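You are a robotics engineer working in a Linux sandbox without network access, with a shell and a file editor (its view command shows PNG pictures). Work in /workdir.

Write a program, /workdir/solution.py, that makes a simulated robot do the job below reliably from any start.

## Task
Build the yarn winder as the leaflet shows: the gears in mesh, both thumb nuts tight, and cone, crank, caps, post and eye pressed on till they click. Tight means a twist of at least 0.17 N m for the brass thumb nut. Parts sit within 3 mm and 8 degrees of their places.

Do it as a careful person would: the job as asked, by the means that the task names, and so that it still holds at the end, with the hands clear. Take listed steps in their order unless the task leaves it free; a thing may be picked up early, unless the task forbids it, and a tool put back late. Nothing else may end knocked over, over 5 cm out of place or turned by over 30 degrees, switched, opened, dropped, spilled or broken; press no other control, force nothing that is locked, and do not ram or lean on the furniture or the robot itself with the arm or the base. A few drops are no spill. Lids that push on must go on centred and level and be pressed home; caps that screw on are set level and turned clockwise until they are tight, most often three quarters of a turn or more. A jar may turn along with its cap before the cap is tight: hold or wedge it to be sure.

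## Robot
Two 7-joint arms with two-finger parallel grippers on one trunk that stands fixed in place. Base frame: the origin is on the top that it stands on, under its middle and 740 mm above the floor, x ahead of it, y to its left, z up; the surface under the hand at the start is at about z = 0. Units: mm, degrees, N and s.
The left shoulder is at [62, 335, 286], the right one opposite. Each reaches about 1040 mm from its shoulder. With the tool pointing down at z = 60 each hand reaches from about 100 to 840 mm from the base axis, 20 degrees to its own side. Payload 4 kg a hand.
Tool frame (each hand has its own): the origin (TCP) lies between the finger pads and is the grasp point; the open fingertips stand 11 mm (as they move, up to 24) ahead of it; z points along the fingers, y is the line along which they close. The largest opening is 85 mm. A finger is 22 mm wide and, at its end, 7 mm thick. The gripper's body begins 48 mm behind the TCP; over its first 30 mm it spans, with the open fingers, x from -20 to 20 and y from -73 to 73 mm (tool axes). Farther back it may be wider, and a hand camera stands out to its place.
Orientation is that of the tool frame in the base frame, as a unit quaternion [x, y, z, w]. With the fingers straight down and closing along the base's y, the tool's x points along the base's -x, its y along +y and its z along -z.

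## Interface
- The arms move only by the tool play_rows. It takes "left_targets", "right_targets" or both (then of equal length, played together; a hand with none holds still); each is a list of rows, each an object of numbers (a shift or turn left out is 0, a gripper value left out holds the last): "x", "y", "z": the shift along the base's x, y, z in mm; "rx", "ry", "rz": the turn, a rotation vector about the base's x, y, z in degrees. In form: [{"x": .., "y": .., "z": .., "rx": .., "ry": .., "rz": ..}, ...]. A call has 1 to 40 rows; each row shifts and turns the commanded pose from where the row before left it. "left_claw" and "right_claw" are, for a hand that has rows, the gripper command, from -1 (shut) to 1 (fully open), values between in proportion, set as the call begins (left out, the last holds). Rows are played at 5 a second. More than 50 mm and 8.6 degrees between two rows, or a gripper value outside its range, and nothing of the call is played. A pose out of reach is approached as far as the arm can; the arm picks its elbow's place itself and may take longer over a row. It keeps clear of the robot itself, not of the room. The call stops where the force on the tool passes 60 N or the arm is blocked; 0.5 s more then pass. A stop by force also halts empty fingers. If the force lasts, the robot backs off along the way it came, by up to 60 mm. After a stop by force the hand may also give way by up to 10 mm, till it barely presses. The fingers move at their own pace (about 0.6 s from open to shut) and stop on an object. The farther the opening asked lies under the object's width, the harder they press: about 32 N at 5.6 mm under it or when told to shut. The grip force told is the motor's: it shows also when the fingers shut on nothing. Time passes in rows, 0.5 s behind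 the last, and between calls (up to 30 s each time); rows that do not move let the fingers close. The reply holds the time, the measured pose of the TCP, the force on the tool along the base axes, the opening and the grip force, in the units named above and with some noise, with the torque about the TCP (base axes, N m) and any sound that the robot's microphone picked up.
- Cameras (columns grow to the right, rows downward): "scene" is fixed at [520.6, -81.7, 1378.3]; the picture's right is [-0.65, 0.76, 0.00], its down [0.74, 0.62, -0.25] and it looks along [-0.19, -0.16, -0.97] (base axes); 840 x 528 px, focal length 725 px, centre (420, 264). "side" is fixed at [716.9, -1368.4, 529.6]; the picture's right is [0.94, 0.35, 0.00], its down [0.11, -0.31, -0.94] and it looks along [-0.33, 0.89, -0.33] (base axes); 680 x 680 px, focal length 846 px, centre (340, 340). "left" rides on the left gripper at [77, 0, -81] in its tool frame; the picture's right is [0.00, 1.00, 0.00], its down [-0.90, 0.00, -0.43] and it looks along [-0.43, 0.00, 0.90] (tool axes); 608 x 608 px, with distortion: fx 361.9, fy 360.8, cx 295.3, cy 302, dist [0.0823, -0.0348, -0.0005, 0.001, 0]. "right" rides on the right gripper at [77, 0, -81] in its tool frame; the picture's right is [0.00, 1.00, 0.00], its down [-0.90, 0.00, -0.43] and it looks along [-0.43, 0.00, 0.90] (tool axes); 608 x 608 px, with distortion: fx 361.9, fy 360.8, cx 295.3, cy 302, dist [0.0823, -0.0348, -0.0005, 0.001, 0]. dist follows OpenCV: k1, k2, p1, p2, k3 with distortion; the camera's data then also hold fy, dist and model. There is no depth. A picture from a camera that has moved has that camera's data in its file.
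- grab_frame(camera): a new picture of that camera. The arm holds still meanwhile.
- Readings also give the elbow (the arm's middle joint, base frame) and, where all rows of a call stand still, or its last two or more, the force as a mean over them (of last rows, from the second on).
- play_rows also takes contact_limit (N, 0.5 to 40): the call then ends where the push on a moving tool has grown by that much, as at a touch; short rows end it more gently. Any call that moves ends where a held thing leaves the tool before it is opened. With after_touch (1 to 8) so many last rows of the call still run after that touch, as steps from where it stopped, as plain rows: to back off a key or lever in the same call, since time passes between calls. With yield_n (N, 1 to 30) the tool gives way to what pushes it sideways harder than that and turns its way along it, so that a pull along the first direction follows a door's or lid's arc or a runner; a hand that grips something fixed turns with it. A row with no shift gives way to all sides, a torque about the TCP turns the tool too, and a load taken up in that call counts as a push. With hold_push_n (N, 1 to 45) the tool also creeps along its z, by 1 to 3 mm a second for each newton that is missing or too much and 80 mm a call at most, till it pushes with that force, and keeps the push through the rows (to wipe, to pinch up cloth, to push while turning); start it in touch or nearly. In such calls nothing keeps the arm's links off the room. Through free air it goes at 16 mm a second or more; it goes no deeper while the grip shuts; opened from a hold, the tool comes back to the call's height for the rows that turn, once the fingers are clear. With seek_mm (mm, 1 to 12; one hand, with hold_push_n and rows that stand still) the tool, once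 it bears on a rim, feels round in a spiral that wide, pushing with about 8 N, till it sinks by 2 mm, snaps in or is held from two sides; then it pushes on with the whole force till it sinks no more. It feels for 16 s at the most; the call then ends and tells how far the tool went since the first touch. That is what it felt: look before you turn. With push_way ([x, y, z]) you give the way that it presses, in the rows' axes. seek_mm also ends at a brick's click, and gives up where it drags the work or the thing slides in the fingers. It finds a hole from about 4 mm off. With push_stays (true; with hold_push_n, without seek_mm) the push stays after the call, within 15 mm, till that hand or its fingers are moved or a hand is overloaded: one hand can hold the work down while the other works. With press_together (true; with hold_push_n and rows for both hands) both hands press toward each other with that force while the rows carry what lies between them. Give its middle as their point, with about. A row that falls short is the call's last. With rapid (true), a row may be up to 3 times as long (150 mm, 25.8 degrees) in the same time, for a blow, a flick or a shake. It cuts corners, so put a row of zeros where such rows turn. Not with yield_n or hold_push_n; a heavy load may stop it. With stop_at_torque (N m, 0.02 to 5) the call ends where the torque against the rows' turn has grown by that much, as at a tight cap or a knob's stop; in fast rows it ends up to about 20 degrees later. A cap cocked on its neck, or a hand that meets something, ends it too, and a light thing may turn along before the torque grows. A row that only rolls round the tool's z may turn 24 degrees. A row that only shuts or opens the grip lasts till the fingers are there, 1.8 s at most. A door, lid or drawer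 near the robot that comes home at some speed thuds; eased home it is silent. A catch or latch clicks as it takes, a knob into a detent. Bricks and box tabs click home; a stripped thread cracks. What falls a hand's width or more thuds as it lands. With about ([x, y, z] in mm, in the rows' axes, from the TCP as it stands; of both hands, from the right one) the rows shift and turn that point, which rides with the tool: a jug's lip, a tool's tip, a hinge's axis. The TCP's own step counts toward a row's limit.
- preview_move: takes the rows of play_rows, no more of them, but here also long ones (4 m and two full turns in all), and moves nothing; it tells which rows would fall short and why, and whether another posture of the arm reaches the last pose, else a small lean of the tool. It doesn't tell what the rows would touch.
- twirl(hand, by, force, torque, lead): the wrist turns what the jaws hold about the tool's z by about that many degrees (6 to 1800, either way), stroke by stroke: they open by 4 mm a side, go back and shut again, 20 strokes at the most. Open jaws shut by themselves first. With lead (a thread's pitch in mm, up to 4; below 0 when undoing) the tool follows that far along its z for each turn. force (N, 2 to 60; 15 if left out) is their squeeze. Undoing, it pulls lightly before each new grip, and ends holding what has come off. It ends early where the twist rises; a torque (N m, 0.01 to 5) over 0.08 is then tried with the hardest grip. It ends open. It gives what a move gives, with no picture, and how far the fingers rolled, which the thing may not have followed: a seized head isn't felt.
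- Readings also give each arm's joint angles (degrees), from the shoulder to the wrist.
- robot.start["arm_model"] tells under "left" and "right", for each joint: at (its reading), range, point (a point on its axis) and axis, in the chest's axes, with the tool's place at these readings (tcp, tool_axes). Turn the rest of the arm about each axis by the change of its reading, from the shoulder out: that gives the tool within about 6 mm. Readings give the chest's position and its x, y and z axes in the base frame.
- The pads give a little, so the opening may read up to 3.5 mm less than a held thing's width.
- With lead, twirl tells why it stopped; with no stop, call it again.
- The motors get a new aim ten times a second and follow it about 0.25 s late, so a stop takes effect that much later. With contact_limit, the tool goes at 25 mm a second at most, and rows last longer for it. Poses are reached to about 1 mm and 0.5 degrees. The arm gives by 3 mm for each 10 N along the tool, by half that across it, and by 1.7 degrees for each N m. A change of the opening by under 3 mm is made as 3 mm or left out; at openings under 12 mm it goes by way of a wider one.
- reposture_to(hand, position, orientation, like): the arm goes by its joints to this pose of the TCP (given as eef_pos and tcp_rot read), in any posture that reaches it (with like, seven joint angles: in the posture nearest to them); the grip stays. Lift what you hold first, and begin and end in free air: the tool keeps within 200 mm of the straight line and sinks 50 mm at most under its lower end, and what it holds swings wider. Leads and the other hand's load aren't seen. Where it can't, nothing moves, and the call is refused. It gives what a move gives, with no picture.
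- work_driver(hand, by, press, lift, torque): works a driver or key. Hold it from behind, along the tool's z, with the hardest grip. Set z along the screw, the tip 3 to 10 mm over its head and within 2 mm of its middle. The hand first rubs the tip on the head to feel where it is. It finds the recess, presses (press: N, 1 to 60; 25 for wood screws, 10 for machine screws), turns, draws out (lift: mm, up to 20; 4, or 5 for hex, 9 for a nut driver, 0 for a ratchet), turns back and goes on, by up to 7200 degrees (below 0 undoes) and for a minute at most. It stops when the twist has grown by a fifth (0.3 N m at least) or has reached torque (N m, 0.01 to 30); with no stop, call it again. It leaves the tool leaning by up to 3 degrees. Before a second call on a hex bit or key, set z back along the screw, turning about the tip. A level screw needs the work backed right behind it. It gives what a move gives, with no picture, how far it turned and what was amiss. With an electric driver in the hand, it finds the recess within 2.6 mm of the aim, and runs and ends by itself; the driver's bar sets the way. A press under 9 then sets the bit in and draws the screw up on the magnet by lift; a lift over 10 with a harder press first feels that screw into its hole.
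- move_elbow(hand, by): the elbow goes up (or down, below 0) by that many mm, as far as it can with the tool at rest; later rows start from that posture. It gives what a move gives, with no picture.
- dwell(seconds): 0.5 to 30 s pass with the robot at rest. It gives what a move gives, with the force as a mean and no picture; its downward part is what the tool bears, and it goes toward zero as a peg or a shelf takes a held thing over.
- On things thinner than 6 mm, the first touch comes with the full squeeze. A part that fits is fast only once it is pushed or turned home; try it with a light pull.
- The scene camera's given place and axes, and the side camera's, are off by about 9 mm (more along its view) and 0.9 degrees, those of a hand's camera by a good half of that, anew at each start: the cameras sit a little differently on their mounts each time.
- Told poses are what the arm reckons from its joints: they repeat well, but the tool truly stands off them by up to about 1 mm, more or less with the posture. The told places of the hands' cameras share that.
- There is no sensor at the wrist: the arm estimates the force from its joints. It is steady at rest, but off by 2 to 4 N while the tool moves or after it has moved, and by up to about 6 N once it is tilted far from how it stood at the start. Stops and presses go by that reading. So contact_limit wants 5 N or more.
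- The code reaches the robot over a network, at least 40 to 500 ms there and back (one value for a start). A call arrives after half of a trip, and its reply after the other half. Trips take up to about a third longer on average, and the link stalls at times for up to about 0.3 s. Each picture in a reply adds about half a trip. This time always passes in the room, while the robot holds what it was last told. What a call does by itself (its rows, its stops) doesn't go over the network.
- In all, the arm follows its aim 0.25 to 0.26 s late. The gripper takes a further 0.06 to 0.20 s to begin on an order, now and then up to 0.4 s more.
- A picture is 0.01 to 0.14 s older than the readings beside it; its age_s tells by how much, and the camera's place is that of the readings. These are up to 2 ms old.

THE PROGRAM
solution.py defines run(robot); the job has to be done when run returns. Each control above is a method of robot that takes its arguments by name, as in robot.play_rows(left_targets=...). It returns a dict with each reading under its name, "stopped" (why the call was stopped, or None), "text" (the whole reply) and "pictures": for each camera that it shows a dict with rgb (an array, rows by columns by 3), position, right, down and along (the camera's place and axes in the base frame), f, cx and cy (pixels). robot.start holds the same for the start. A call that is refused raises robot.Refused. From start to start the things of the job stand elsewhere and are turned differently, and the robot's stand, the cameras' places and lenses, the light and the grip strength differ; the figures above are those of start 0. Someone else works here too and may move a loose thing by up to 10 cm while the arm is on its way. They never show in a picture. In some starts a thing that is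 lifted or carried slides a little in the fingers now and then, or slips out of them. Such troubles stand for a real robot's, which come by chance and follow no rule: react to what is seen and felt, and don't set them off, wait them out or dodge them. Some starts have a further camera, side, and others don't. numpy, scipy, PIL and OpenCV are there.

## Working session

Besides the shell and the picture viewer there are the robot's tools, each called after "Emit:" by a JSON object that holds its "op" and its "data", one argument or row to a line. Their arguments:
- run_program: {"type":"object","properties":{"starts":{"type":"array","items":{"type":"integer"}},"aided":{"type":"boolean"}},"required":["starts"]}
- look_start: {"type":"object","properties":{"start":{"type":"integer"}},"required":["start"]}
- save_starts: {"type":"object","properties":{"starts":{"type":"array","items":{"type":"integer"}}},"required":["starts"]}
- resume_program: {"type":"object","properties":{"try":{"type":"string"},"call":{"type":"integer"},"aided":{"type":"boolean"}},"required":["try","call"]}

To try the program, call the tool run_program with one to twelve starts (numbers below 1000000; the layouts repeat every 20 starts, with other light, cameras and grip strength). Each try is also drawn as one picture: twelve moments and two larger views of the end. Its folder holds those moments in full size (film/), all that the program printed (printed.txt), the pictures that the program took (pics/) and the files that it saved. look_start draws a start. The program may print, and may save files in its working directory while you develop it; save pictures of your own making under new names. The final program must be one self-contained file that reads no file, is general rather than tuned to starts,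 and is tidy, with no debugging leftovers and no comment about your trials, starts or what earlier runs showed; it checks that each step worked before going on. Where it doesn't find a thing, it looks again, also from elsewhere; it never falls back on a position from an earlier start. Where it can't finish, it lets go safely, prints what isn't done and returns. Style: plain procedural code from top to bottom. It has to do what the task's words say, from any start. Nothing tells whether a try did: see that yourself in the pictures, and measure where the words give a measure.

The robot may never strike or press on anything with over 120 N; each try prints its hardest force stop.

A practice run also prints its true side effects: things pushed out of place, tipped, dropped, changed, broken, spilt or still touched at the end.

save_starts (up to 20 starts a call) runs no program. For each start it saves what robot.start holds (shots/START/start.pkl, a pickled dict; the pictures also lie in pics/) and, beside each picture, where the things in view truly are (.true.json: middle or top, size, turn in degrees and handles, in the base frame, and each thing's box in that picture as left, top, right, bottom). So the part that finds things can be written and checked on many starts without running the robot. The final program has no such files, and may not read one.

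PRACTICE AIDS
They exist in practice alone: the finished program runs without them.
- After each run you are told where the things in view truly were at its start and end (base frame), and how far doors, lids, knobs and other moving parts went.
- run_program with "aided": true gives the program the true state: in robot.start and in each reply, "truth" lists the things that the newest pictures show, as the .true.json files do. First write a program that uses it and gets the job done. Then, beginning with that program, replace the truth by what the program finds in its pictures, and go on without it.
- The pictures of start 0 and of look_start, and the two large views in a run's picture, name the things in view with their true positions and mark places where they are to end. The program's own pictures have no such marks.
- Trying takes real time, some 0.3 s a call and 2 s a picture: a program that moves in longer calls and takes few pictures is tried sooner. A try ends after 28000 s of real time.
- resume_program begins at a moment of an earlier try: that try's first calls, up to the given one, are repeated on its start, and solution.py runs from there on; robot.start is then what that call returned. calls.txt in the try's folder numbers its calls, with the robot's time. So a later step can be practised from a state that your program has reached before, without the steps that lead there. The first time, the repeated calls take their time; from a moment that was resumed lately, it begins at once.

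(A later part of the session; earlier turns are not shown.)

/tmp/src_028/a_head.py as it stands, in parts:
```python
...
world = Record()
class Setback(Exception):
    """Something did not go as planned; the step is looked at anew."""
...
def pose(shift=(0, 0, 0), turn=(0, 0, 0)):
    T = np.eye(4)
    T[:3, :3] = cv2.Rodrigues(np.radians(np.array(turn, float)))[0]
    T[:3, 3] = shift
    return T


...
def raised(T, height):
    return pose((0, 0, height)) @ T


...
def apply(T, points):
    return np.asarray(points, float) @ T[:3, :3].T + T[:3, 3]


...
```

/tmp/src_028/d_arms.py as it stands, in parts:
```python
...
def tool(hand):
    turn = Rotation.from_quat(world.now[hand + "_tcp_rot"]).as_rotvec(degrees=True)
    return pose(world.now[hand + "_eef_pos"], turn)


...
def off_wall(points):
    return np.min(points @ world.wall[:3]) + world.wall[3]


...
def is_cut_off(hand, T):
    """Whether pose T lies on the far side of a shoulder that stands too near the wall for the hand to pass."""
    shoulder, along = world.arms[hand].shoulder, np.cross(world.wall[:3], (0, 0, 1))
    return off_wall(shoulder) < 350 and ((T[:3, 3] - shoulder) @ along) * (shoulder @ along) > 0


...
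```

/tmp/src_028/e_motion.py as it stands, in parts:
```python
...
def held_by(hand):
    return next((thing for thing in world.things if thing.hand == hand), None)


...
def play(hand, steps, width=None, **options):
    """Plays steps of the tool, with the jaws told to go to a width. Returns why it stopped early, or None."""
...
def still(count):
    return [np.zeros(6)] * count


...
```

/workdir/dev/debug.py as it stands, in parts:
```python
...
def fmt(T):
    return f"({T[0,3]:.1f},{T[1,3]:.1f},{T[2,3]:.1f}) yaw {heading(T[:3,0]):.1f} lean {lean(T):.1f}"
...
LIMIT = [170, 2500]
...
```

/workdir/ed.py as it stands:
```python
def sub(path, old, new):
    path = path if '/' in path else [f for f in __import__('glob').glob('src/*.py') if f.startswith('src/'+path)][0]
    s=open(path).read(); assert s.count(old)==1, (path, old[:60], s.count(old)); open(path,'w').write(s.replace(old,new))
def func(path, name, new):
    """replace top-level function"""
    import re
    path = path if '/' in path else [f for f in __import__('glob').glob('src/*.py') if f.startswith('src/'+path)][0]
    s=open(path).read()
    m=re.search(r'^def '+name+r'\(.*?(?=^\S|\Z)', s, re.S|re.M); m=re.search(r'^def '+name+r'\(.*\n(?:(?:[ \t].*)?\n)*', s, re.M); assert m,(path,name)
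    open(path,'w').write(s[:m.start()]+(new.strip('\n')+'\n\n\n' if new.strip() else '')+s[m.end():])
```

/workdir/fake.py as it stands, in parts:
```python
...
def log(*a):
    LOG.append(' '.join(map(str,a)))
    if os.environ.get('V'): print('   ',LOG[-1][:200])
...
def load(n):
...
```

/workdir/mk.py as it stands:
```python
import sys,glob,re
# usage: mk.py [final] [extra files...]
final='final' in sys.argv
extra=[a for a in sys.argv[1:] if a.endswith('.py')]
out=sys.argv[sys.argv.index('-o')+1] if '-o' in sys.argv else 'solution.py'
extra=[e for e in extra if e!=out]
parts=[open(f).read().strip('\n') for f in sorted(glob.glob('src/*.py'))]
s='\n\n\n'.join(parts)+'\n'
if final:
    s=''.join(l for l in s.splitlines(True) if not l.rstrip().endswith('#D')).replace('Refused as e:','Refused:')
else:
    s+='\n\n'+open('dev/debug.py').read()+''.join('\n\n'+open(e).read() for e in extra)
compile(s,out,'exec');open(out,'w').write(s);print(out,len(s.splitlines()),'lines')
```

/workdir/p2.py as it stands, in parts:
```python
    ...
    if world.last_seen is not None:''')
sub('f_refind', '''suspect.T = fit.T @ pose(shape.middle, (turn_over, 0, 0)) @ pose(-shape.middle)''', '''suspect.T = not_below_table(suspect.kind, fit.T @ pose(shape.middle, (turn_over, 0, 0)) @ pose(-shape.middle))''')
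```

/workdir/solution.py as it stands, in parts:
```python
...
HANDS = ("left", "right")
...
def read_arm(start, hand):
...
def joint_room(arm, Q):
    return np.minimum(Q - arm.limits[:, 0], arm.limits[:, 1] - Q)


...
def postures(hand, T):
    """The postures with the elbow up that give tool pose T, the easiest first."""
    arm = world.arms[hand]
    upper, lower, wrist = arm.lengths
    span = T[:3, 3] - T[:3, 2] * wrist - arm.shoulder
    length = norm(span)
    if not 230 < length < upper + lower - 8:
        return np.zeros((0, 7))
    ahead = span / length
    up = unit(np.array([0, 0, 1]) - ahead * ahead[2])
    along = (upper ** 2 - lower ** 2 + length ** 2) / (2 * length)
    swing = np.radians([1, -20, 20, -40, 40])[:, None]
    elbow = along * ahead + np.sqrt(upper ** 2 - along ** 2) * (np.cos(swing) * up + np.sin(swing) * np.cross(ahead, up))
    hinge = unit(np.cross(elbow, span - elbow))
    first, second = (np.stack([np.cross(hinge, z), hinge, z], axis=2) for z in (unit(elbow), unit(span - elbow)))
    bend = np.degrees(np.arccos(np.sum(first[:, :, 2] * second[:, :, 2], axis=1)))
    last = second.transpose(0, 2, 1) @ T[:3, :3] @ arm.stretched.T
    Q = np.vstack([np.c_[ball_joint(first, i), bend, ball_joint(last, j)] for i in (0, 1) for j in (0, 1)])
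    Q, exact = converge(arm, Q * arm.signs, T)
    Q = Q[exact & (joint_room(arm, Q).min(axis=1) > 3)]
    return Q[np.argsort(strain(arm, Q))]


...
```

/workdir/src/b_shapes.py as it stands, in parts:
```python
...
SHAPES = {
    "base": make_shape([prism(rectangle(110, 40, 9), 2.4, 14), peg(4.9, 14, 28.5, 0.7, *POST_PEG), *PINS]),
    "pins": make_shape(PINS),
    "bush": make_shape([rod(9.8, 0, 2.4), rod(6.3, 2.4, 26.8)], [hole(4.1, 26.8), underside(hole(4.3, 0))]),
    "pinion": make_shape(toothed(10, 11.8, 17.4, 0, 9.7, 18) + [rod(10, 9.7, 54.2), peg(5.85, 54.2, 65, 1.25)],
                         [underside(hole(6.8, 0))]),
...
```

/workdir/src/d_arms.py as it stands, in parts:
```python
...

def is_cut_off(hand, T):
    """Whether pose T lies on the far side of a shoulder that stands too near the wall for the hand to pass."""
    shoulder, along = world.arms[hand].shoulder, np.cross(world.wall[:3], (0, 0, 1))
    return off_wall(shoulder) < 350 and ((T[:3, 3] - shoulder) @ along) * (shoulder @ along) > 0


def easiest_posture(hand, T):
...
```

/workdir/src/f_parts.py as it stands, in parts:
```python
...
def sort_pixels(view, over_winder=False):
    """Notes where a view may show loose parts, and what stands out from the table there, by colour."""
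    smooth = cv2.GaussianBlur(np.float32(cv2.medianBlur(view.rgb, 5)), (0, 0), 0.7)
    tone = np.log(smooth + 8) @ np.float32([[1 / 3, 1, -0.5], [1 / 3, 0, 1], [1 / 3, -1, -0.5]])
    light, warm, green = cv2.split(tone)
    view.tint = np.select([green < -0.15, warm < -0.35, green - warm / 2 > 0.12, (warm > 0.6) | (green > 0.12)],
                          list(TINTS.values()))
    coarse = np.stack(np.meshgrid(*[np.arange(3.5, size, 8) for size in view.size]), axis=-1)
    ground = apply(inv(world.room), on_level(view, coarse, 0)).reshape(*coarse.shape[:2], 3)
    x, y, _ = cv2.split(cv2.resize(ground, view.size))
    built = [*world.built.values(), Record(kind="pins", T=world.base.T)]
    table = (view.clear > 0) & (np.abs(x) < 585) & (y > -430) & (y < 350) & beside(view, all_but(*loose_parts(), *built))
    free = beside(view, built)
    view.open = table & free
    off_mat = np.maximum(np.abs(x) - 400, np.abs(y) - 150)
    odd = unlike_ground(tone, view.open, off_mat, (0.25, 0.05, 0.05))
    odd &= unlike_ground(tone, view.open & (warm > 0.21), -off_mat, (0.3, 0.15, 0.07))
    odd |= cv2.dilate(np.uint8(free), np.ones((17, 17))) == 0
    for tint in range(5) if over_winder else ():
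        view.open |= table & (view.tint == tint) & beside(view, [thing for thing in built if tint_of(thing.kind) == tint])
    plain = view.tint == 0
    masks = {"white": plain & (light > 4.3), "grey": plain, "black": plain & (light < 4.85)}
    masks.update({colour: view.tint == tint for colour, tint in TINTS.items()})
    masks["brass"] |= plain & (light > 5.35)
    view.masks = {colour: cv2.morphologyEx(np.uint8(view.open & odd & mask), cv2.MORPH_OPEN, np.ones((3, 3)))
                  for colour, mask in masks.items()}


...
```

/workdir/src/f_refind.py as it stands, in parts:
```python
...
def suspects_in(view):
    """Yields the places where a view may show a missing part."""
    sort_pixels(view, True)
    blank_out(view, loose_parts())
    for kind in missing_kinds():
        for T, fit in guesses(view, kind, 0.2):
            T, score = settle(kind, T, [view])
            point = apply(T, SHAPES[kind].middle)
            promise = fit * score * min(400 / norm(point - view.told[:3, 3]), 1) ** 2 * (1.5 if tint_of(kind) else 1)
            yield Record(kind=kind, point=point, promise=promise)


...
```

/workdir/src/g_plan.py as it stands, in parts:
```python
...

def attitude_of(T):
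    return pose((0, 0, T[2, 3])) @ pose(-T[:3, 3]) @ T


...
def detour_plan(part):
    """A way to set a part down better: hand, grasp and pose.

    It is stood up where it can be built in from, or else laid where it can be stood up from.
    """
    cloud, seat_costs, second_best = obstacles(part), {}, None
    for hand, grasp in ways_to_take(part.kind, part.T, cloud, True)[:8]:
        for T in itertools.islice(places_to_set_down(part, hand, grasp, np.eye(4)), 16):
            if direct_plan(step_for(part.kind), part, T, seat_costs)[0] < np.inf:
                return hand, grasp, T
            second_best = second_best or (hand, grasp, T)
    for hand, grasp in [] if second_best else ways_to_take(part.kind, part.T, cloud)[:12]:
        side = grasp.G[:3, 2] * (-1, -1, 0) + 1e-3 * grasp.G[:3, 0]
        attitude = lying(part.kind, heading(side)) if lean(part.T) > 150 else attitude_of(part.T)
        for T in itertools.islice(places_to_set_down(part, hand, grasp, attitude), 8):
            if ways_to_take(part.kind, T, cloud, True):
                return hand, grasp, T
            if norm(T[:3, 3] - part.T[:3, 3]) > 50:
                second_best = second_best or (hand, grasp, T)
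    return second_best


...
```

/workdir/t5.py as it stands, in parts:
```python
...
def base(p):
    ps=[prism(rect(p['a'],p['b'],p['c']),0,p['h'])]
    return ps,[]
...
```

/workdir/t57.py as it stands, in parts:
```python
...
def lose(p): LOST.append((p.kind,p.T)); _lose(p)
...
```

```bash
cd /workdir && python3 sm.py 028 190 400 | awk '/028_start44/{f=1} /028_start49/{f=0} f' | grep -v "posture\|search views" | awk '/p82/{f=1} f' | tail -n +8 | head -100
```

```text
  first spacer p106: SETBACK the first spacer would not go on
  first spacer p112: SETBACK the first spacer would not go on
  first spacer p118: SETBACK the first spacer would not go on
  first spacer p118: stopped: play_rows stopped in row 8 (right hand): the held thing left the tool
  first spacer p118: SETBACK the spacer slipped out of the fingers
  first spacer p122: examined spacer [370. 5. 8.] promise 0.80 (380.5,-7.2,8.1) yaw -51.0 lean 90.0 score 0.54 colour 0.84 even 1 certainty 7.8
  first spacer p122: truth ('black spacer', 90, array([-0.4, 0.8, -0.1])) at [-215.9 12.9 8.5]
  first spacer p122: detour cone left 90 (129,45,21) yaw -88 lean 95 to (433,96,21) yaw -148 lean 95
  first spacer p124: in hand cone [ 2.9 -0.4 0.5 0. -0. 0.7] 0.48 USED [ 2. 0.1 1.2 0.1 -18.7 0.5] 0.53
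  first spacer p124: detour spacer right 90 (135,-24,8) yaw -92 lean 90 to (308,120,8) yaw 127 lean 90
  first spacer p125: look spacer [13.5 9.4 0. -0. -0. 0.1] fit 0.00 share 1.01 score 0.10
  first spacer p125: SETBACK a part is not where it was
  first spacer p129: refused it found no way there; nothing moved
  first spacer p130: examined spacer [-52. -64. 8.] promise 0.28 (-44.5,-54.7,25.6) yaw 169.3 lean 43.4 score 0.23 colour 0.09 even 0 certainty 0.0
  first spacer p134: examined spacer [ -51. -273. 8.] promise 0.24 (-24.4,-213.5,107.0) yaw -137.5 lean 68.5 score 0.38 colour -0.05 even 0 certainty 0.0
  first spacer p134: truth [] at [ -3.4 -391.8 113.3]
  first spacer p137: refused it found no way there; nothing moved
  first spacer p137: refused it found no way there; nothing moved
  first spacer p138: examined spacer [-53. 130. 8.] promise 0.19 (-53.9,134.8,7.9) yaw -89.8 lean 90.0 score 0.22 colour 0.38 even 1 certainty 0.0
  first spacer p142: examined spacer [ 379. -317. 8.] promise 0.19 (368.1,-335.4,22.4) yaw -177.0 lean 90.0 score 0.31 colour -0.20 even 1 certainty 0.9
  first spacer p142: truth [] at [124.1 8.8 22.8]
  first spacer p145: examined spacer [ 466. -279. 8.] promise 0.18 (456.3,-259.6,17.1) yaw -0.7 lean 89.4 score 0.28 colour 0.11 even 0 certainty 0.0
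  first spacer p150: examined spacer [ -52. -435. 8.] promise 0.18 (-30.2,-496.5,103.1) yaw -178.6 lean 67.5 score 0.37 colour 0.02 even 0 certainty 0.0
  first spacer p150: truth [] at [ 249.5 -411.2 109.6]
  first spacer p150: refused it found no way there; nothing moved
  first spacer p150: refused it found no way there; nothing moved
  first spacer p155: examined spacer [ -51. -227. 8.] promise 0.17 (-1.5,-188.9,109.0) yaw 179.3 lean 82.0 score 0.23 colour 0.04 even 0 certainty 0.0
  first spacer p160: examined spacer [-52. -64. 8.] promise 0.28 (-36.0,-57.8,25.5) yaw 86.0 lean 43.6 score 0.25 colour 0.08 even 0 certainty 0.0
  first spacer p165: examined spacer [ -51. -273. 8.] promise 0.24 (-23.5,-214.2,107.6) yaw 50.6 lean 69.2 score 0.37 colour -0.04 even 0 certainty 0.0
  first spacer p165: truth [] at [ -2.5 -390.9 113.7]
  first spacer p170: examined spacer [442. 71. 8.] promise 0.32 (428.2,57.7,12.0) yaw 84.2 lean 63.1 score 0.21 colour 0.10 even 0 certainty 0.0
  first spacer p176: examined spacer [ 334. -199. 8.] promise 0.31 (383.2,-137.6,103.5) yaw 71.2 lean 78.3 score 0.25 colour -0.11 even 0 certainty 0.0
  first spacer p179: refused it found no way there; nothing moved
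  first spacer p181: examined spacer [442. 71. 8.] promise 0.32 (420.9,54.3,17.0) yaw 110.3 lean 84.5 score 0.26 colour 0.14 even 0 certainty 0.0
  first spacer p182: detour spacer right -60 (380,-7,8) yaw -51 lean 90 to (409,-29,0) yaw 120 lean 0
  first spacer p186: in hand spacer [-0.3 0.2 0.1 -0. -0. -0. ] 0.35 USED [-1.9 0.1 2.3 -0. 1.2 -0. ] 0.50
  first spacer p189: SETBACK the first spacer would not go on
  first spacer p192: in hand spacer [-0.4 0.2 0. 0. -0. -0. ] 0.35 USED [-2.2 0.3 2.8 -0. 1.6 0.6] 0.52
  first spacer p195: SETBACK the first spacer would not go on
  first spacer p195: DROP spacer 4 18 (-87.1,16.7,76.3) yaw -48.4 lean 1.1
  first spacer p195: SETBACK dropped
  first spacer p199: examined spacer [ 348. -129. 22.] promise 0.81 (332.7,-130.0,22.1) yaw -176.5 lean 90.0 score 0.59 colour 0.48 even 1 certainty 6.0
  first spacer p199: truth ('black spacer', 90, array([ 0.3, -0. , -0.1])) at [-84.7 -10. 22.5]
  first spacer p204: examined spacer [394. 37. 8.] promise 0.23 (423.6,48.7,6.9) yaw -164.8 lean 88.0 score 0.27 colour 0.29 even 0 certainty 0.0
  first spacer p208: examined spacer [ 350. -322. 8.] promise 0.35 (403.2,-332.0,8.2) yaw 4.8 lean 90.0 score 0.25 colour 0.12 even 1 certainty 0.0
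  first spacer p212: examined spacer [ 283. -788. 8.] promise 0.17 (225.2,-753.5,106.7) yaw 143.8 lean 78.1 score 0.37 colour -0.05 even 0 certainty 0.0
  first spacer p212: truth [] at [ 515. -176.4 110.4]
  first spacer p216: examined spacer [ -54. -173. 8.] promise 0.16 (-31.7,-116.9,98.2) yaw 179.6 lean 64.4 score 0.37 colour -0.10 even 0 certainty 0.0
  first spacer p216: truth [] at [-115. -387.2 105.5]
  first spacer p216: refused it found no way there; nothing moved
  first spacer p216: refused it found no way there; nothing moved
  first spacer p216: refused it found no way there; nothing moved
  first spacer p216: refused it found no way there; nothing moved
  first spacer p216: refused it found no way there; nothing moved
  first spacer p216: refused it found no way there; nothing moved
  first spacer p216: refused it found no way there; nothing moved
  first spacer p216: refused it found no way there; nothing moved
  first spacer p216: refused it found no way there; nothing moved
  first spacer p216: refused it found no way there; nothing moved
  first spacer p216: refused it found no way there; nothing moved
  first spacer p216: refused it found no way there; nothing moved
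  first spacer p216: refused it found no way there; nothing moved
  first spacer p216: refused it found no way there; nothing moved
  first spacer p216: refused it found no way there; nothing moved
  first spacer p216: refused it found no way there; nothing moved
  first spacer p216: refused it found no way there; nothing moved
  first spacer p216: refused it found no way there; nothing moved
  first spacer p216: refused it found no way there; nothing moved
  first spacer p216: refused it found no way there; nothing moved
  first spacer p216: refused it found no way there; nothing moved
  first spacer p216: refused it found no way there; nothing moved
  first spacer p216: refused it found no way there; nothing moved
  first spacer p216: refused it found no way there; nothing moved
  first spacer p216: refused it found no way there; nothing moved
  first spacer p216: refused it found no way there; nothing moved
  first spacer p216: refused it found no way there; nothing moved
  first spacer p216: refused it found no way there; nothing moved
  first spacer p216: refused it found no way there; nothing moved
  first spacer p216: refused it found no way there; nothing moved
  first spacer p216: refused it found no way there; nothing moved
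  first spacer p216: refused it found no way there; nothing moved
  first spacer p216: refused it found no way there; nothing moved
  first spacer p216: refused it found no way there; nothing moved
  first spacer p216: refused it found no way there; nothing moved
  first spacer p216: refused it found no way there; nothing moved
  first spacer p216: refused it found no way there; nothing moved
  first spacer p216: refused it found no way there; nothing moved
  first spacer p216: refused it found no way there; nothing moved
  first spacer p216: refused it found no way there; nothing moved
  first spacer p216: refused it found no way there; nothing moved
  first spacer p216: refused it found no way there; nothing moved
  first spacer p216: refused it found no way there; nothing moved
  first spacer p217: refused it found no way there; nothing moved
  first spacer p220: examined spacer [ 391. -316. 8.] promise 0.40 (444.8,-309.2,43.1) yaw -117.2 lean 50.5 score 0.15 colour -0.18 even 0 certainty 0.0
  first spacer p225: examined spacer [ 348. -129. 22.] promise 0.81 (360.6,-150.6,13.9) yaw 0.0 lean 0.0 score 0.56 colour -0.03 even 1 certainty 3.5
  first spacer p225: truth ('black spacer', 90, array([-11.6, 21.6, -7.9])) at [-62.2 0.1 30.2]
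  second spacer p228: detour spacer right 90 (332,-130,22) yaw -176 lean 90 to (409,-29,22) yaw -116 lean 90
  second spacer p229: detour spacer right -90 (322,-130,22) yaw -175 lean 90 to (409,-29,22) yaw -135 lean 90
  second spacer p231: detour spacer right -75 (409,-29,22) yaw -135 lean 90 to (409,-29,0) yaw 180 lean 0
  second spacer p232: look spacer [10.2 10.5 -0. 0. 0. 0.8] fit 0.89 share 1.01 score 0.29
```

```bash
cd /workdir && python3 sm.py 028 190 600 | awk '/028_start44/{f=1} /028_start49/{f=0} f' | grep -v "posture\|search views\|refused" | awk '/p232/{f=1} f' | head -70; grep "p21[2-7]\]" runs/028_start44/log.txt | cut -c1-200 | head -24
```

```text
  second spacer p232: look spacer [10.2 10.5 -0. 0. 0. 0.8] fit 0.89 share 1.01 score 0.29
  second spacer p232: detour spacer right -75 (419,-18,22) yaw -134 lean 90 to (409,-29,0) yaw 180 lean 0
  second spacer p233: gone? cone (433.7,96.0,21.0) yaw -148.5 lean 95.7 0.1424502158922472 0.9833333333333334
  second spacer p233: SETBACK a part is not where it was
  second spacer p237: examined cone [409. 60. 17.] promise 0.84 (443.8,77.4,20.7) yaw -153.8 lean 95.7 score 0.83 colour 0.74 even 1 certainty 13.2
  second spacer p237: truth ('white yarn cone', 96, array([-0.1, 0.6, 0.2])) at [-265.4 76.4 17.2]
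  second spacer p237: detour spacer right -75 (420,-17,22) yaw -134 lean 90 to (434,-54,0) yaw 140 lean 0
  second spacer p238: look spacer [ 0.4 0.2 0. -0. -0. -0. ] fit 0.72 share 1.01 score 0.32
  second spacer p238: SETBACK the grip on the spacer failed
  second spacer p238: detour spacer left -75 (420,-17,22) yaw -134 lean 90 to (434,-54,0) yaw 180 lean 0
  second spacer p239: look spacer [ 0.1 0.1 -0. 0. 0. -0.2] fit 0.81 share 1.01 score 0.27
  second spacer p239: SETBACK the grip on the spacer failed
  second spacer p239: detour spacer left 90 (420,-17,22) yaw -134 lean 90 to (434,-54,22) yaw -174 lean 90
  second spacer p240: look spacer [ 0.1 0.2 -0. -0. -0. 0.2] fit 0.34 share 1.01 score 0.10
  second spacer p240: SETBACK a part is not where it was
  second spacer p244: examined spacer [420. -17. 8.] promise 0.68 (430.9,-5.1,7.7) yaw 45.8 lean 90.0 score 0.51 colour 0.83 even 1 certainty 8.9
  second spacer p244: truth ('black spacer', 90, array([0.2, 0.5, 0.3])) at [-187.7 78.6 8.1]
  second spacer p244: detour spacer left 45 (430,-5,7) yaw 45 lean 90 to (434,-54,0) yaw -160 lean 0
  second spacer p245: DROP spacer 11 31 (-172.1,101.6,38.4) yaw 2.8 lean 71.4
  second spacer p245: SETBACK dropped
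  second spacer p249: examined spacer [427. -23. 8.] promise 0.60 (412.9,-14.0,8.0) yaw 148.9 lean 90.0 score 0.54 colour 0.81 even 1 certainty 7.6
  second spacer p249: truth ('black spacer', 90, array([0.4, 0.2, 0. ])) at [-181.3 84.8 8.4]
  second spacer p249: detour spacer left -75 (412,-14,8) yaw 148 lean 90 to (434,-54,0) yaw 160 lean 0
  first nut p258: DROP nut 25 33 (-0.1,24.1,104.0) yaw -85.0 lean 0.2
  first nut p258: SETBACK dropped
  first nut p262: examined nut [ 507. -184. 13.] promise 0.66 (513.7,-182.9,12.8) yaw 12.5 lean 90.0 score 0.46 colour 0.52 even 1 certainty 9.6
  first nut p262: truth ('brass thumb nut', 90, array([-0.9, 0.4, 0.2])) at [-11.1 146.4 13.2]
  first nut p262: detour nut right 30 (158,-413,0) yaw 0 lean 0 to (459,-78,0) yaw -20 lean 0
  first nut p263: DROP nut 16 24 (28.8,57.9,76.1) yaw 70.5 lean 5.2
  first nut p263: SETBACK dropped
  first nut p267: examined nut [ 445. -250. 7.] promise 0.98 (444.1,-249.6,14.1) yaw -172.9 lean 180.0 score 0.61 colour 0.62 even 1 certainty 21.7
  first nut p267: truth ('brass thumb nut', 180, array([-0.1, 0.6, -0.1])) at [46.7 76.8 7.5]
  first nut p267: detour nut left 90 (513,-182,12) yaw 12 lean 90 to (459,-78,12) yaw 132 lean 90
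  first nut p269: detour nut right 60 (459,-78,12) yaw 132 lean 90 to (459,-78,0) yaw -60 lean 0
  first nut p270: detour nut right 60 (449,-88,12) yaw 133 lean 90 to (459,-78,0) yaw -60 lean 0
  second nut p275: detour nut right -150 (444,-249,14) yaw -172 lean 180 to (459,-78,12) yaw -130 lean 90
  second nut p277: detour nut right 60 (459,-78,12) yaw -130 lean 90 to (459,-78,0) yaw 60 lean 0
  second nut p279: in hand nut [0.7 0.1 0. 0. 0. 0.1] 0.47 USED [ 2.1 0.1 -2.4 -0. -3.9 -0.5] 0.63
  platter p283: DROP platter 1 11 (-205.0,-50.6,34.8) yaw 86.9 lean 0.5
  platter p283: SETBACK dropped
  platter p287: examined platter [307. -36. 13.] promise 1.15 (307.5,-36.0,0.2) yaw 0.0 lean 0.0 score 0.70 colour 0.68 even 1 certainty 20.6
  platter p287: truth ('blue platter', 0, array([0.5, 0. , 0.4])) at [-179.9 -36.9 14. ]
  cone p291: detour cone right 45 (443,77,20) yaw -153 lean 95 to (359,-4,0) yaw 100 lean 0
  cone p294: stopped: play_rows stopped in row 2 (right hand): the held thing left the tool
  cone p294: SETBACK the cone slipped out of the fingers
  cone p298: examined cone [359. -5. 39.] promise 0.75 (359.0,-4.7,0.5) yaw 0.0 lean 0.0 score 0.76 colour 0.77 even 1 certainty 12.6
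  cone p298: truth ('white yarn cone', 0, array([ 0. , 0.7, -0.3])) at [-206. 16.6 39.7]
[3321s c957 p212] examined spacer [ 283. -788.    8.] promise 0.17 (225.2,-753.5,106.7) yaw 143.8 lean 78.1 score 0.37 colour -0.05 even 0 certainty 0.0
[3321s c957 p212]    truth [] at [ 515.  -176.4  110.4]
[3339s c959 p213] search 5 ['spacer'] [  96. -306.    6.]
[3351s c962 p213]    posture right [ -25.  -26. -147.  134.   -7.   42.   33.] [133.  23.  -2. 135.   9.  42.   7.]
[3357s c964 p214]    posture right [ -43.  -26. -133.  140.  -41.   48.    4.] [104.  21.  -3. 140. -24.  35. -25.]
[3362s c966 p215]    posture right [  69.  -68. -102.  130.  -30.   55.  -88.] [-117.   50.   56.  133.   -8.   46. -120.]
[3362s c966 p216] examined spacer [ -54. -173.    8.] promise 0.16 (-31.7,-116.9,98.2) yaw 179.6 lean 64.4 score 0.37 colour -0.10 even 0 certainty 0.0
[3362s c966 p216]    truth [] at [-115.  -387.2  105.5]
[3390s c972 p216]    reposture left [  84.  -18. -142.   75.  -11.   91.   13.] [-118.   14.    3.   76.   -1.   89.    1.]
[3390s c972 p216]    refused it found no way there; nothing moved
[3393s c974 p216]    reposture right [ 136.  -22. -120.   75.  -19.   93.   21.] [-82.  15.  -3.  76.   1.  89.  -1.]
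[3393s c974 p216]    refused it found no way there; nothing moved
[3396s c976 p216]    reposture left [  84.  -17. -142.   75.  -11.   91.   13.] [-118.   14.    3.   76.   -1.   89.    1.]
[3396s c976 p216]    refused it found no way there; nothing moved
[3396s c976 p216] search 6 ['spacer'] [468. 221.   6.]
[3401s c978 p216]    reposture right [ 136.  -22. -120.   75.  -19.   93.   21.] [-82.  15.  -3.  76.   1.  89.  -1.]
[3401s c978 p216]    refused it found no way there; nothing moved
[3405s c980 p216]    reposture right [ 135.  -22. -120.   74.  -19.   94.   21.] [-82.  15.  -3.  76.   1.  89.  -1.]
[3405s c980 p216]    refused it found no way there; nothing moved
[3409s c982 p216]    reposture right [ 136.  -22. -120.   75.  -19.   93.   21.] [-82.  15.  -3.  76.   1.  89.  -1.]
[3409s c982 p216]    refused it found no way there; nothing moved
[3414s c984 p216]    reposture right [ 136.  -22. -120.   75.  -19.   93.   21.] [-82.  15.  -3.  76.   1.  89.  -1.]
[3414s c984 p216]    refused it found no way there; nothing moved
[3418s c986 p216]    reposture right [ 136.  -22. -120.   75.  -19.   93.   21.] [-82.  15.  -3.  76.   1.  89.  -1.]
```

```bash
cd /workdir && cat > p3.py <<'E'
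from ed import *
func('g_', 'attitude_of', '''def attitude_of(part):
    """The pose of a part on the table, turned as it is now."""
    T = pose(-part.T[:3, 3]) @ part.T
    return raised(T, -apply(T, SHAPES[part.kind].corners)[:, 2].min())
''')
sub('g_', 'else attitude_of(part.T)', 'else attitude_of(part)')
sub('h_', 'attitude_of(part.T)', 'attitude_of(part)')
func('d_', 'is_cut_off', '''def is_cut_off(hand, T):
    """Whether pose T lies behind the trunk, or beyond a shoulder that is too near the wall for the hand to pass."""
    shoulder, along = world.arms[hand].shoulder, np.cross(world.wall[:3], (0, 0, 1))
    behind = T[0, 3] < 20 and abs(T[1, 3]) < 450
    return behind or off_wall(shoulder) < 350 and ((T[:3, 3] - shoulder) @ along) * (shoulder @ along) > 0
''')
sub('f_parts', '(np.abs(x) < 585) & (y > -430) & (y < 350)', '(np.abs(x) < 560) & (y > -400) & (y < 350)')
sub('f_refind', '''            yield Record(kind=kind, point=point, promise=promise)''', '''            yield Record(kind=kind, point=point, promise=promise * (point[0] > 30))''')
E
python3 p3.py; python3 - <<'E'
import pickle,glob,numpy as np,json
for n in range(20):
    pts=[]
    for f in glob.glob(f'/workdir/shots/{n}/pics/*.true.json'):
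        d=json.load(open(f)); pts+=[(e['name'],e['centre']) for e in (d if isinstance(d,list) else d['things'])]
    b=[c for k,c in pts if 'base' in k]
    P=np.array([c for k,c in pts if 'leaf' not in k])
    if len(P): print(n,b[:1],P[:,0].min(),P[:,1].min(),P[:,1].max())
E
cat > dev/chaos2.py <<'E'
LIMIT[:] = [330, 4000]
RNG = np.random.default_rng()
DROPS = {}
def _drop(part, hand, k, steps):
    DROPS[part.kind] = 1
    part.hand = None
    log("DROP", part.kind, k, len(steps), fmt(inv(world.base.T) @ part.T))
    play(hand, (steps[k:] + still(3))[:3], min(part.width + 25, 85))
    lose(part)
    raise Setback("dropped")
_play_route = play_route
def play_route(hand, steps, width):
    part = held_by(hand)
    if not part or DROPS.get(part.kind) or len(steps) < 3: return _play_route(hand, steps, width)
    poses = list(itertools.accumulate(steps, stepped, initial=tool(hand)))
    at = np.array([(inv(world.base.T) @ T @ part.in_hand)[:3, 3] for T in poses])
    over_winder = np.flatnonzero((np.abs(at[:, 0]) < 115) & (np.abs(at[:, 1]) < (75 if part.kind == "bridge" else 45)))
    if not len(over_winder) or np.abs(at[-1, 1]) > 45: return _play_route(hand, steps, width)
    DROPS[part.kind] = 1
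    if RNG.random() > (0.8 if part.kind == "bridge" else 0.4): return _play_route(hand, steps, width)
    k = len(steps) if RNG.random() < 0.4 and part.kind != "bridge" else max(1, over_winder[int(RNG.random() ** 2 * len(over_winder))])
    _play_route(hand, steps[:k], None)
    _drop(part, hand, k, steps)
_examine = examine
def examine(suspect):
    _examine(suspect)
    t = [e for v in world.shots[-3:] for e in v.truth or [] if norm(e["centre"] - suspect.point) < 30 and suspect.kind.split()[-1] in e["name"]]
    if suspect.certainty: log("   truth", t[:1] and (t[0]["name"], t[0]["tilt"], np.array(t[0]["centre"]) - apply(suspect.T, SHAPES[suspect.kind].middle)), "at", apply(inv(world.base.T) @ suspect.T, SHAPES[suspect.kind].middle))
E
python3 mk.py dev/chaos2.py; OMP_NUM_THREADS=1 timeout 500 python3 -u fake.py 9 & OMP_NUM_THREADS=1 timeout 500 python3 -u fake.py 6; wait
```

```text
0 [] -12.0 -528.0 14.0
1 [] 141.0 -732.0 -52.0
2 [] 90.0 -604.0 143.0
3 [] 157.0 -452.0 222.0
4 [] 130.0 -544.0 144.0
5 [] 92.0 -692.0 106.0
6 [] 81.0 -569.0 210.0
7 [] 89.0 -612.0 46.0
8 [] -61.0 -419.0 184.0
9 [] 106.0 -540.0 181.0
10 [] 69.0 -157.0 538.0
11 [] 158.0 -656.0 -16.0
12 [] 129.0 -454.0 251.0
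13 [] 164.0 -607.0 154.0
14 [] 181.0 -623.0 -28.0
15 [] 84.0 -635.0 154.0
16 [] 200.0 -572.0 150.0
17 [] -32.0 -293.0 382.0
18 [] 51.0 -371.0 166.0
19 [] 173.0 -670.0 3.0
solution.py 2426 lines
Traceback (most recent call last):
  File "/workdir/fake.py", line 100, in <module>
    load(int(n)); print(n,go(STEPS),flush=True)
                          ~~^^^^^^^
  File "/workdir/fake.py", line 87, in go
    for step in steps: build(step)
                       ~~~~~^^^^^^
  File "<string>", line 2323, in build
  File "<string>", line 2311, in tidy_up
  File "<string>", line 1577, in find_again
  File "<string>", line 1355, in look_where_wanted
  File "<string>", line 984, in look_down
  File "<string>", line 975, in view_from
AttributeError: 'types.SimpleNamespace' object has no attribute 'first_views'
Traceback (most recent call last):
  File "/workdir/fake.py", line 100, in <module>
    load(int(n)); print(n,go(STEPS),flush=True)
                          ~~^^^^^^^
  File "/workdir/fake.py", line 87, in go
    for step in steps: build(step)
                       ~~~~~^^^^^^
  File "<string>", line 2323, in build
  File "<string>", line 2311, in tidy_up
  File "<string>", line 1577, in find_again
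  File "<string>", line 1355, in look_where_wanted
  File "<string>", line 984, in look_down
  File "<string>", line 975, in view_from
AttributeError: 'types.SimpleNamespace' object has no attribute 'first_views'
```

```bash
cd /workdir && python3 - <<'E'
import glob,numpy as np,json,pickle
for n in range(20):
    pts=set()
    for f in glob.glob(f'/workdir/shots/{n}/pics/*.true.json'):
        d=json.load(open(f)); pts|={(e['name'],tuple(e['centre'])) for e in (d if isinstance(d,list) else d['things'])}
    print(n,len(pts),[p for p in pts if p[1][0]<90])
E
```

```text
0 16 [('blue pinion', (-12.0, -147.0, 33.0))]
1 16 []
2 16 []
3 16 []
4 16 []
5 16 []
6 16 [('brass bush', (81.0, -218.0, 14.0))]
7 16 [('white double gear', (89.0, -184.0, 19.0))]
8 16 [('brass bush', (55.0, -109.0, 14.0)), ('white double gear', (40.0, 184.0, 19.0)), ('white yarn cone', (-61.0, -109.0, 17.0)), ('black spacer', (79.0, -47.0, 16.0))]
9 16 []
10 16 [('white yarn cone', (69.0, 504.0, 17.0)), ('brass bush', (86.0, 167.0, 14.0))]
11 16 []
12 16 []
13 16 []
14 16 []
15 16 [('white crank grip', (84.0, -458.0, 12.0))]
16 16 []
17 16 [('blue pinion', (86.0, 55.0, 33.0)), ('white yarn cone', (-32.0, 208.0, 17.0))]
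18 16 [('brass bush', (89.0, -45.0, 14.0)), ('white double gear', (51.0, 166.0, 19.0))]
19 16 []
```

```bash
cd /workdir && cat > p4.py <<'E'
from ed import *
func('d_', 'is_cut_off', '''def is_cut_off(hand, T):
    """Whether pose T lies on the far side of a shoulder that stands too near the wall for the hand to pass."""
    shoulder, along = world.arms[hand].shoulder, np.cross(world.wall[:3], (0, 0, 1))
    return off_wall(shoulder) < 350 and ((T[:3, 3] - shoulder) @ along) * (shoulder @ along) > 0
''')
sub('f_refind', 'promise=promise * (point[0] > 30))', 'promise=promise)')
sub('d_', '''    Q = Q[exact & (joint_room(arm, Q).min(axis=1) > 3)]''', '''    wound_up = np.abs(Q[:, [0, 2]] @ arm.signs[[0, 2]]) > 215
    Q = Q[exact & ~wound_up & (joint_room(arm, Q).min(axis=1) > 3)]''')
E
python3 p4.py; python3 mk.py; OMP_NUM_THREADS=1 timeout 500 python3 -u fake.py 8 & OMP_NUM_THREADS=1 timeout 500 python3 -u fake.py 17; wait; python3 - <<'E'
import pickle
exec(open('/workdir/solution.py').read())
s=pickle.load(open('/workdir/shots/0/start.pkl','rb'))
for h in HANDS: print(read_arm(s,h).signs, read_arm(s,h).limits.tolist())
E
python3 mk.py dev/chaos2.py
```

```text
solution.py 2396 lines
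8 OK cpu 103 t 473 prev-short 9 repost 2 detours {'bush': 1, 'spacer': 1, 'cone': 2, 'crank': 1, 'eye': 1} 
[-1.  1.  1.  1.  1.  1.  1.] [[-175.0, 175.0], [-126.0, 126.0], [-175.0, 175.0], [2.0, 145.0], [-175.0, 175.0], [-117.0, 117.0], [-175.0, 175.0]]
[ 1.  1. -1.  1. -1.  1. -1.] [[-175.0, 175.0], [-126.0, 126.0], [-175.0, 175.0], [2.0, 145.0], [-175.0, 175.0], [-117.0, 117.0], [-175.0, 175.0]]
solution.py 2426 lines
Traceback (most recent call last):
  File "/workdir/fake.py", line 100, in <module>
    load(int(n)); print(n,go(STEPS),flush=True)
                          ~~^^^^^^^
  File "/workdir/fake.py", line 87, in go
    for step in steps: build(step)
                       ~~~~~^^^^^^
  File "<string>", line 2323, in build
  File "<string>", line 2311, in tidy_up
  File "<string>", line 1577, in find_again
  File "<string>", line 1355, in look_where_wanted
  File "<string>", line 984, in look_down
  File "<string>", line 975, in view_from
AttributeError: 'types.SimpleNamespace' object has no attribute 'first_views'
```

```bash
cd /workdir && python3 mk.py; V=1 OMP_NUM_THREADS=1 timeout 500 python3 -u fake.py 17 2>&1 | grep -v "posture\|grip\|hover" | tail -22 | cut -c1-200
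```

```text
solution.py 2396 lines
    STEP second bush 0 call 13
    STEP third bush 0 call 24
    STEP pinion 0 call 35
    STEP double gear 0 call 49
    detour double gear left 30 (184.4,340.9,0.3) yaw -45.7 lean 0.0 to (312.2,-177.6,0.0) yaw 40.0 lean 0.0
    set down double gear [-0.  0. -2. -0. -0. -0.] 
    STEP drive gear 0 call 73
    STEP first spacer 0 call 84
Traceback (most recent call last):
  File "/workdir/fake.py", line 100, in <module>
    load(int(n)); print(n,go(STEPS),flush=True)
                          ~~^^^^^^^
  File "/workdir/fake.py", line 87, in go
    for step in steps: build(step)
                       ~~~~~^^^^^^
  File "<string>", line 2323, in build
  File "<string>", line 2311, in tidy_up
  File "<string>", line 1577, in find_again
  File "<string>", line 1355, in look_where_wanted
  File "<string>", line 984, in look_down
  File "<string>", line 975, in view_from
AttributeError: 'types.SimpleNamespace' object has no attribute 'first_views'
```

```bash
cd /workdir && python3 - <<'E'
import pickle,collections
print(collections.Counter(k for k,T in pickle.load(open('v/map17.pkl','rb'))))
E
python3 mk.py dev/chaos2.py
```

```text
Counter({'bush': 3, 'foot': 2, 'nut': 2, 'pole': 1, 'base': 1, 'leaflet': 1, 'crank': 1, 'bridge': 1, 'rest': 1, 'grip': 1, 'pinion': 1, 'drive gear': 1, 'green cap': 1, 'platter': 1, 'cone': 1, 'double gear': 1, 'spacer': 1, 'end cap': 1, 'eye': 1, 'post': 1})
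solution.py 2426 lines
```

Emit:
{"op": "run_program", "data": {
  "starts": [64,66,71,57],
  "aided": true
}}

```text
start 64: the program ran to its end; ended at 3870 s after 1305 calls; force stops 0; side effects: none; picture: runs/029_start64/film.png
truly, at the start (base frame, mm): brass bush middle [459.0, -26.0, 14.0], turned 157.0 degrees; brass bush middle [283.0, -284.0, 14.0], turned -152.0 degrees; brass bush middle [284.0, -455.0, 14.0], turned -90.0 degrees; blue pinion middle [261.0, 106.0, 33.0], turned -87.0 degrees; white double gear middle [501.0, 144.0, 19.0], turned 116.0 degrees; green drive gear middle [183.0, -531.0, 33.0], turned -36.0 degrees; black spacer middle [219.0, -137.0, 16.0], turned 8.0 degrees; black spacer middle [291.0, -140.0, 16.0], turned 111.0 degrees; grey bridge plate middle [480.0, -213.0, 16.0], turned -90.0 degrees; white crank grip middle [447.0, -544.0, 12.0], turned 48.0 degrees; blue platter middle [275.0, 8.0, 14.0], turned -49.0 degrees; brass thumb nut middle [156.0, -414.0, 7.0], turned -24.0 degrees; brass thumb nut middle [386.0, -488.0, 7.0], turned 44.0 degrees; purple crank middle [389.0, -372.0, 12.0], turned 93.0 degrees; black end cap middle [454.0, -348.0, 7.0], turned 5.0 degrees; white yarn cone middle [130.0, 7.0, 17.0], turned -89.0 degrees
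truly, at the end (base frame, mm): brass bush middle [370.0, -173.0, 28.0], turned 104.0 degrees; brass bush middle [369.0, -253.0, 28.0], turned 78.0 degrees; brass bush middle [369.0, -211.0, 28.0], turned -31.0 degrees; blue pinion middle [370.0, -172.0, 50.0], turned -99.0 degrees; white double gear middle [369.0, -212.0, 36.0], turned 93.0 degrees; green drive gear middle [369.0, -253.0, 50.0], turned 90.0 degrees; black spacer middle [369.0, -295.0, 30.0], turned 8.0 degrees; black spacer middle [370.0, -142.0, 30.0], turned 170.0 degrees; grey bridge plate middle [370.0, -218.0, 50.0], turned -90.0 degrees; white crank grip middle [447.0, -544.0, 12.0], turned 48.0 degrees; blue platter middle [370.0, -172.0, 86.0], turned -99.0 degrees; brass thumb nut middle [369.0, -296.0, 61.0], turned 29.0 degrees; brass thumb nut middle [370.0, -142.0, 61.0], turned 99.0 degrees; purple crank middle [389.0, -372.0, 12.0], turned 93.0 degrees; black end cap middle [454.0, -348.0, 7.0], turned 5.0 degrees; white yarn cone middle [370.0, -172.0, 122.0], turned -162.0 degrees
first bush: dropped
pinion: dropped
drive gear: dropped
bridge: dropped
bridge: the bridge lay where no grip was possible
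platter: dropped
platter: the grip on the platter failed
platter: the grip on the platter failed
platter: the grip on the platter failed
platter: a part is not where it was
cone: a part is not where it was
cone: dropped
green cap: dropped
green cap: the green cap lay where no grip was possible
green cap: the green cap lay where no grip was possible
green cap: the green cap lay where no grip was possible
green cap: the green cap lay where no grip was possible
green cap: the green cap lay where no grip was possible
green cap: the green cap lay where no grip was possible
green cap: the green cap lay where no grip was possible
green cap: the green cap lay where no grip was possible
green cap: the green cap lay where no grip was possible
green cap: the green cap lay where no grip was possible
green cap: the green cap lay where no grip was possible
green cap: the green cap lay where no grip was possible
green cap: the green cap lay where no grip was possible
green cap: the green cap lay where no grip was possible
green cap: the green cap lay where no grip was possible
Stopped: the green cap could not be built in. Not done: green cap, crank, grip, end cap, post, eye

start 66: the program ran to its end; ended at 2332 s after 887 calls; force stops 0; side effects: none; picture: runs/029_start66/film.png
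truly, at the start (base frame, mm): brass bush middle [356.0, 210.0, 14.0], turned 24.0 degrees; brass bush middle [81.0, -218.0, 14.0], turned -174.0 degrees; brass bush middle [337.0, -296.0, 14.0], turned 17.0 degrees; blue pinion middle [514.0, 114.0, 33.0], turned 55.0 degrees; white double gear middle [94.0, 171.0, 19.0], turned -89.0 degrees; green drive gear middle [240.0, -534.0, 33.0], turned 176.0 degrees; black spacer middle [177.0, -245.0, 16.0], turned 122.0 degrees; black spacer middle [249.0, -467.0, 16.0], turned -142.0 degrees; grey bridge plate middle [430.0, -163.0, 16.0], turned -90.0 degrees; white crank grip middle [237.0, -195.0, 12.0], turned 39.0 degrees; blue platter middle [259.0, 46.0, 14.0], turned 142.0 degrees; brass thumb nut middle [379.0, -569.0, 7.0], turned -95.0 degrees; brass thumb nut middle [191.0, -116.0, 7.0], turned 158.0 degrees; purple crank middle [416.0, -404.0, 12.0], turned -2.0 degrees; black end cap middle [469.0, -446.0, 7.0], turned -141.0 degrees; white yarn cone middle [446.0, -5.0, 17.0], turned 18.0 degrees
truly, at the end (base frame, mm): brass bush middle [315.0, -159.0, 28.0], turned 121.0 degrees; brass bush middle [314.0, -201.0, 28.0], turned 121.0 degrees; brass bush middle [317.0, -120.0, 28.0], turned 10.0 degrees; blue pinion middle [317.0, -120.0, 50.0], turned 131.0 degrees; white double gear middle [315.0, -159.0, 36.0], turned -122.0 degrees; green drive gear middle [314.0, -202.0, 50.0], turned -93.0 degrees; black spacer middle [313.0, -243.0, 30.0], turned 121.0 degrees; black spacer middle [318.0, -90.0, 30.0], turned 21.0 degrees; grey bridge plate middle [315.0, -166.0, 50.0], turned -92.0 degrees; white crank grip middle [312.0, -237.0, 96.0], turned -132.0 degrees; blue platter middle [317.0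, -120.0, 86.0], turned -139.0 degrees; brass thumb nut middle [318.0, -89.0, 61.0], turned 145.0 degrees; brass thumb nut middle [313.0, -243.0, 61.0], turned -137.0 degrees; purple crank middle [313.0, -218.0, 94.0], turned -93.0 degrees; black end cap middle [312.0, -238.0, 115.0], turned 118.0 degrees; white yarn cone middle [317.0, -120.0, 122.0], turned -51.0 degrees
double gear: dropped
double gear: the grip on the double gear failed
double gear: a part is not where it was
first spacer: dropped
first nut: dropped
green cap: dropped
grip: dropped
end cap: dropped
eye: dropped
The yarn winder is built.

start 71: the program ran to its end; ended at 2136 s after 927 calls; force stops 0; side effects: none; picture: runs/029_start71/film.png
truly, at the start (base frame, mm): brass bush middle [630.0, -366.0, 14.0], turned 85.0 degrees; brass bush middle [468.0, -508.0, 14.0], turned -3.0 degrees; brass bush middle [774.0, -364.0, 14.0], turned -110.0 degrees; blue pinion middle [259.0, -329.0, 33.0], turned 50.0 degrees; white double gear middle [210.0, -374.0, 19.0], turned -136.0 degrees; green drive gear middle [711.0, -656.0, 33.0], turned 175.0 degrees; black spacer middle [454.0, -113.0, 16.0], turned 128.0 degrees; black spacer middle [449.0, -181.0, 16.0], turned -157.0 degrees; grey bridge plate middle [563.0, -241.0, 16.0], turned -47.0 degrees; white crank grip middle [373.0, -183.0, 12.0], turned -72.0 degrees; blue platter middle [158.0, -108.0, 14.0], turned -12.0 degrees; brass thumb nut middle [657.0, -460.0, 7.0], turned -46.0 degrees; brass thumb nut middle [630.0, -543.0, 7.0], turned 32.0 degrees; purple crank middle [734.0, -550.0, 12.0], turned -68.0 degrees; black end cap middle [694.0, -394.0, 7.0], turned 105.0 degrees; white yarn cone middle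 [283.0, -16.0, 17.0], turned -65.0 degrees
truly, at the end (base frame, mm): brass bush middle [455.0, -283.0, 28.0], turned 39.0 degrees; brass bush middle [482.0, -311.0, 28.0], turned 100.0 degrees; brass bush middle [511.0, -341.0, 28.0], turned 74.0 degrees; blue pinion middle [455.0, -283.0, 50.0], turned 136.0 degrees; white double gear middle [482.0, -311.0, 36.0], turned -46.0 degrees; green drive gear middle [512.0, -341.0, 50.0], turned -44.0 degrees; black spacer middle [433.0, -261.0, 30.0], turned 7.0 degrees; black spacer middle [541.0, -371.0, 30.0], turned 82.0 degrees; grey bridge plate middle [487.0, -316.0, 50.0], turned -46.0 degrees; white crank grip middle [538.0, -366.0, 96.0], turned -177.0 degrees; blue platter middle [455.0, -283.0, 86.0], turned -43.0 degrees; brass thumb nut middle [433.0, -261.0, 61.0], turned -101.0 degrees; brass thumb nut middle [541.0, -371.0, 61.0], turned -22.0 degrees; purple crank middle [524.0, -353.0, 94.0], turned -43.0 degrees; black end cap middle [538.0, -366.0, 115.0], turned -14.0 degrees; white yarn cone middle [455.0, -283.0, 122.0], turned 112.0 degrees
first bush: dropped
double gear: dropped
bridge: dropped
bridge: the bridge lay where no grip was possible
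cone: dropped
green cap: dropped
crank: dropped
end cap: dropped
eye: dropped
The yarn winder is built.

start 57: the program ran to its end; ended at 1907 s after 721 calls; force stops 0; side effects: none; picture: runs/029_start57/film.png
truly, at the start (base frame, mm): brass bush middle [276.0, 225.0, 14.0], turned 136.0 degrees; brass bush middle [165.0, 243.0, 14.0], turned 151.0 degrees; brass bush middle [132.0, 164.0, 14.0], turned 136.0 degrees; blue pinion middle [86.0, 55.0, 33.0], turned -72.0 degrees; white double gear middle [185.0, 340.0, 19.0], turned -46.0 degrees; green drive gear middle [211.0, -143.0, 33.0], turned -19.0 degrees; black spacer middle [264.0, -293.0, 16.0], turned -12.0 degrees; black spacer middle [367.0, -152.0, 16.0], turned -59.0 degrees; grey bridge plate middle [330.0, 37.0, 16.0], turned -90.0 degrees; white crank grip middle [316.0, -87.0, 12.0], turned -127.0 degrees; blue platter middle [276.0, 382.0, 14.0], turned -16.0 degrees; brass thumb nut middle [368.0, -250.0, 7.0], turned 1.0 degrees; brass thumb nut middle [190.0, -253.0, 7.0], turned -91.0 degrees; purple crank middle [123.0, -24.0, 12.0], turned 165.0 degrees; black end cap middle [239.0, -231.0, 7.0], turned -84.0 degrees; white yarn cone middle [-32.0, 208.0, 17.0], turned 30.0 degrees
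truly, at the end (base frame, mm): brass bush middle [218.0, -1.0, 28.0], turned -120.0 degrees; brass bush middle [218.0, 41.0, 28.0], turned 1.0 degrees; blue pinion middle [219.0, 80.0, 50.0], turned 89.0 degrees; white double gear middle [218.0, 41.0, 36.0], turned 91.0 degrees; green drive gear middle [218.0, -1.0, 50.0], turned -90.0 degrees; black spacer middle [218.0, -43.0, 30.0], turned -163.0 degrees; black spacer middle [219.0, 110.0, 30.0], turned 30.0 degrees; grey bridge plate middle [219.0, 34.0, 50.0], turned -90.0 degrees; white crank grip middle [316.0, -87.0, 12.0], turned -127.0 degrees; blue platter middle [276.0, 382.0, 14.0], turned -16.0 degrees; brass thumb nut middle [391.0, 618.0, 13.0], turned -102.0 degrees; brass thumb nut middle [219.0, 111.0, 61.0], turned 158.0 degrees; purple crank middle [123.0, -24.0, 12.0], turned 165.0 degrees; black end cap middle [239.0, -231.0, 7.0], turned -84.0 degrees; white yarn cone middle [-32.0, 208.0, 17.0], turned 30.0 degrees; green cone cap middle [431.0, 336.0, 8.0], turned 86.0 degrees
pinion: dropped
first nut: dropped
Stopped: the nut was not found. Not done: second nut, platter, cone, green cap, crank, grip, end cap, post, eye
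```

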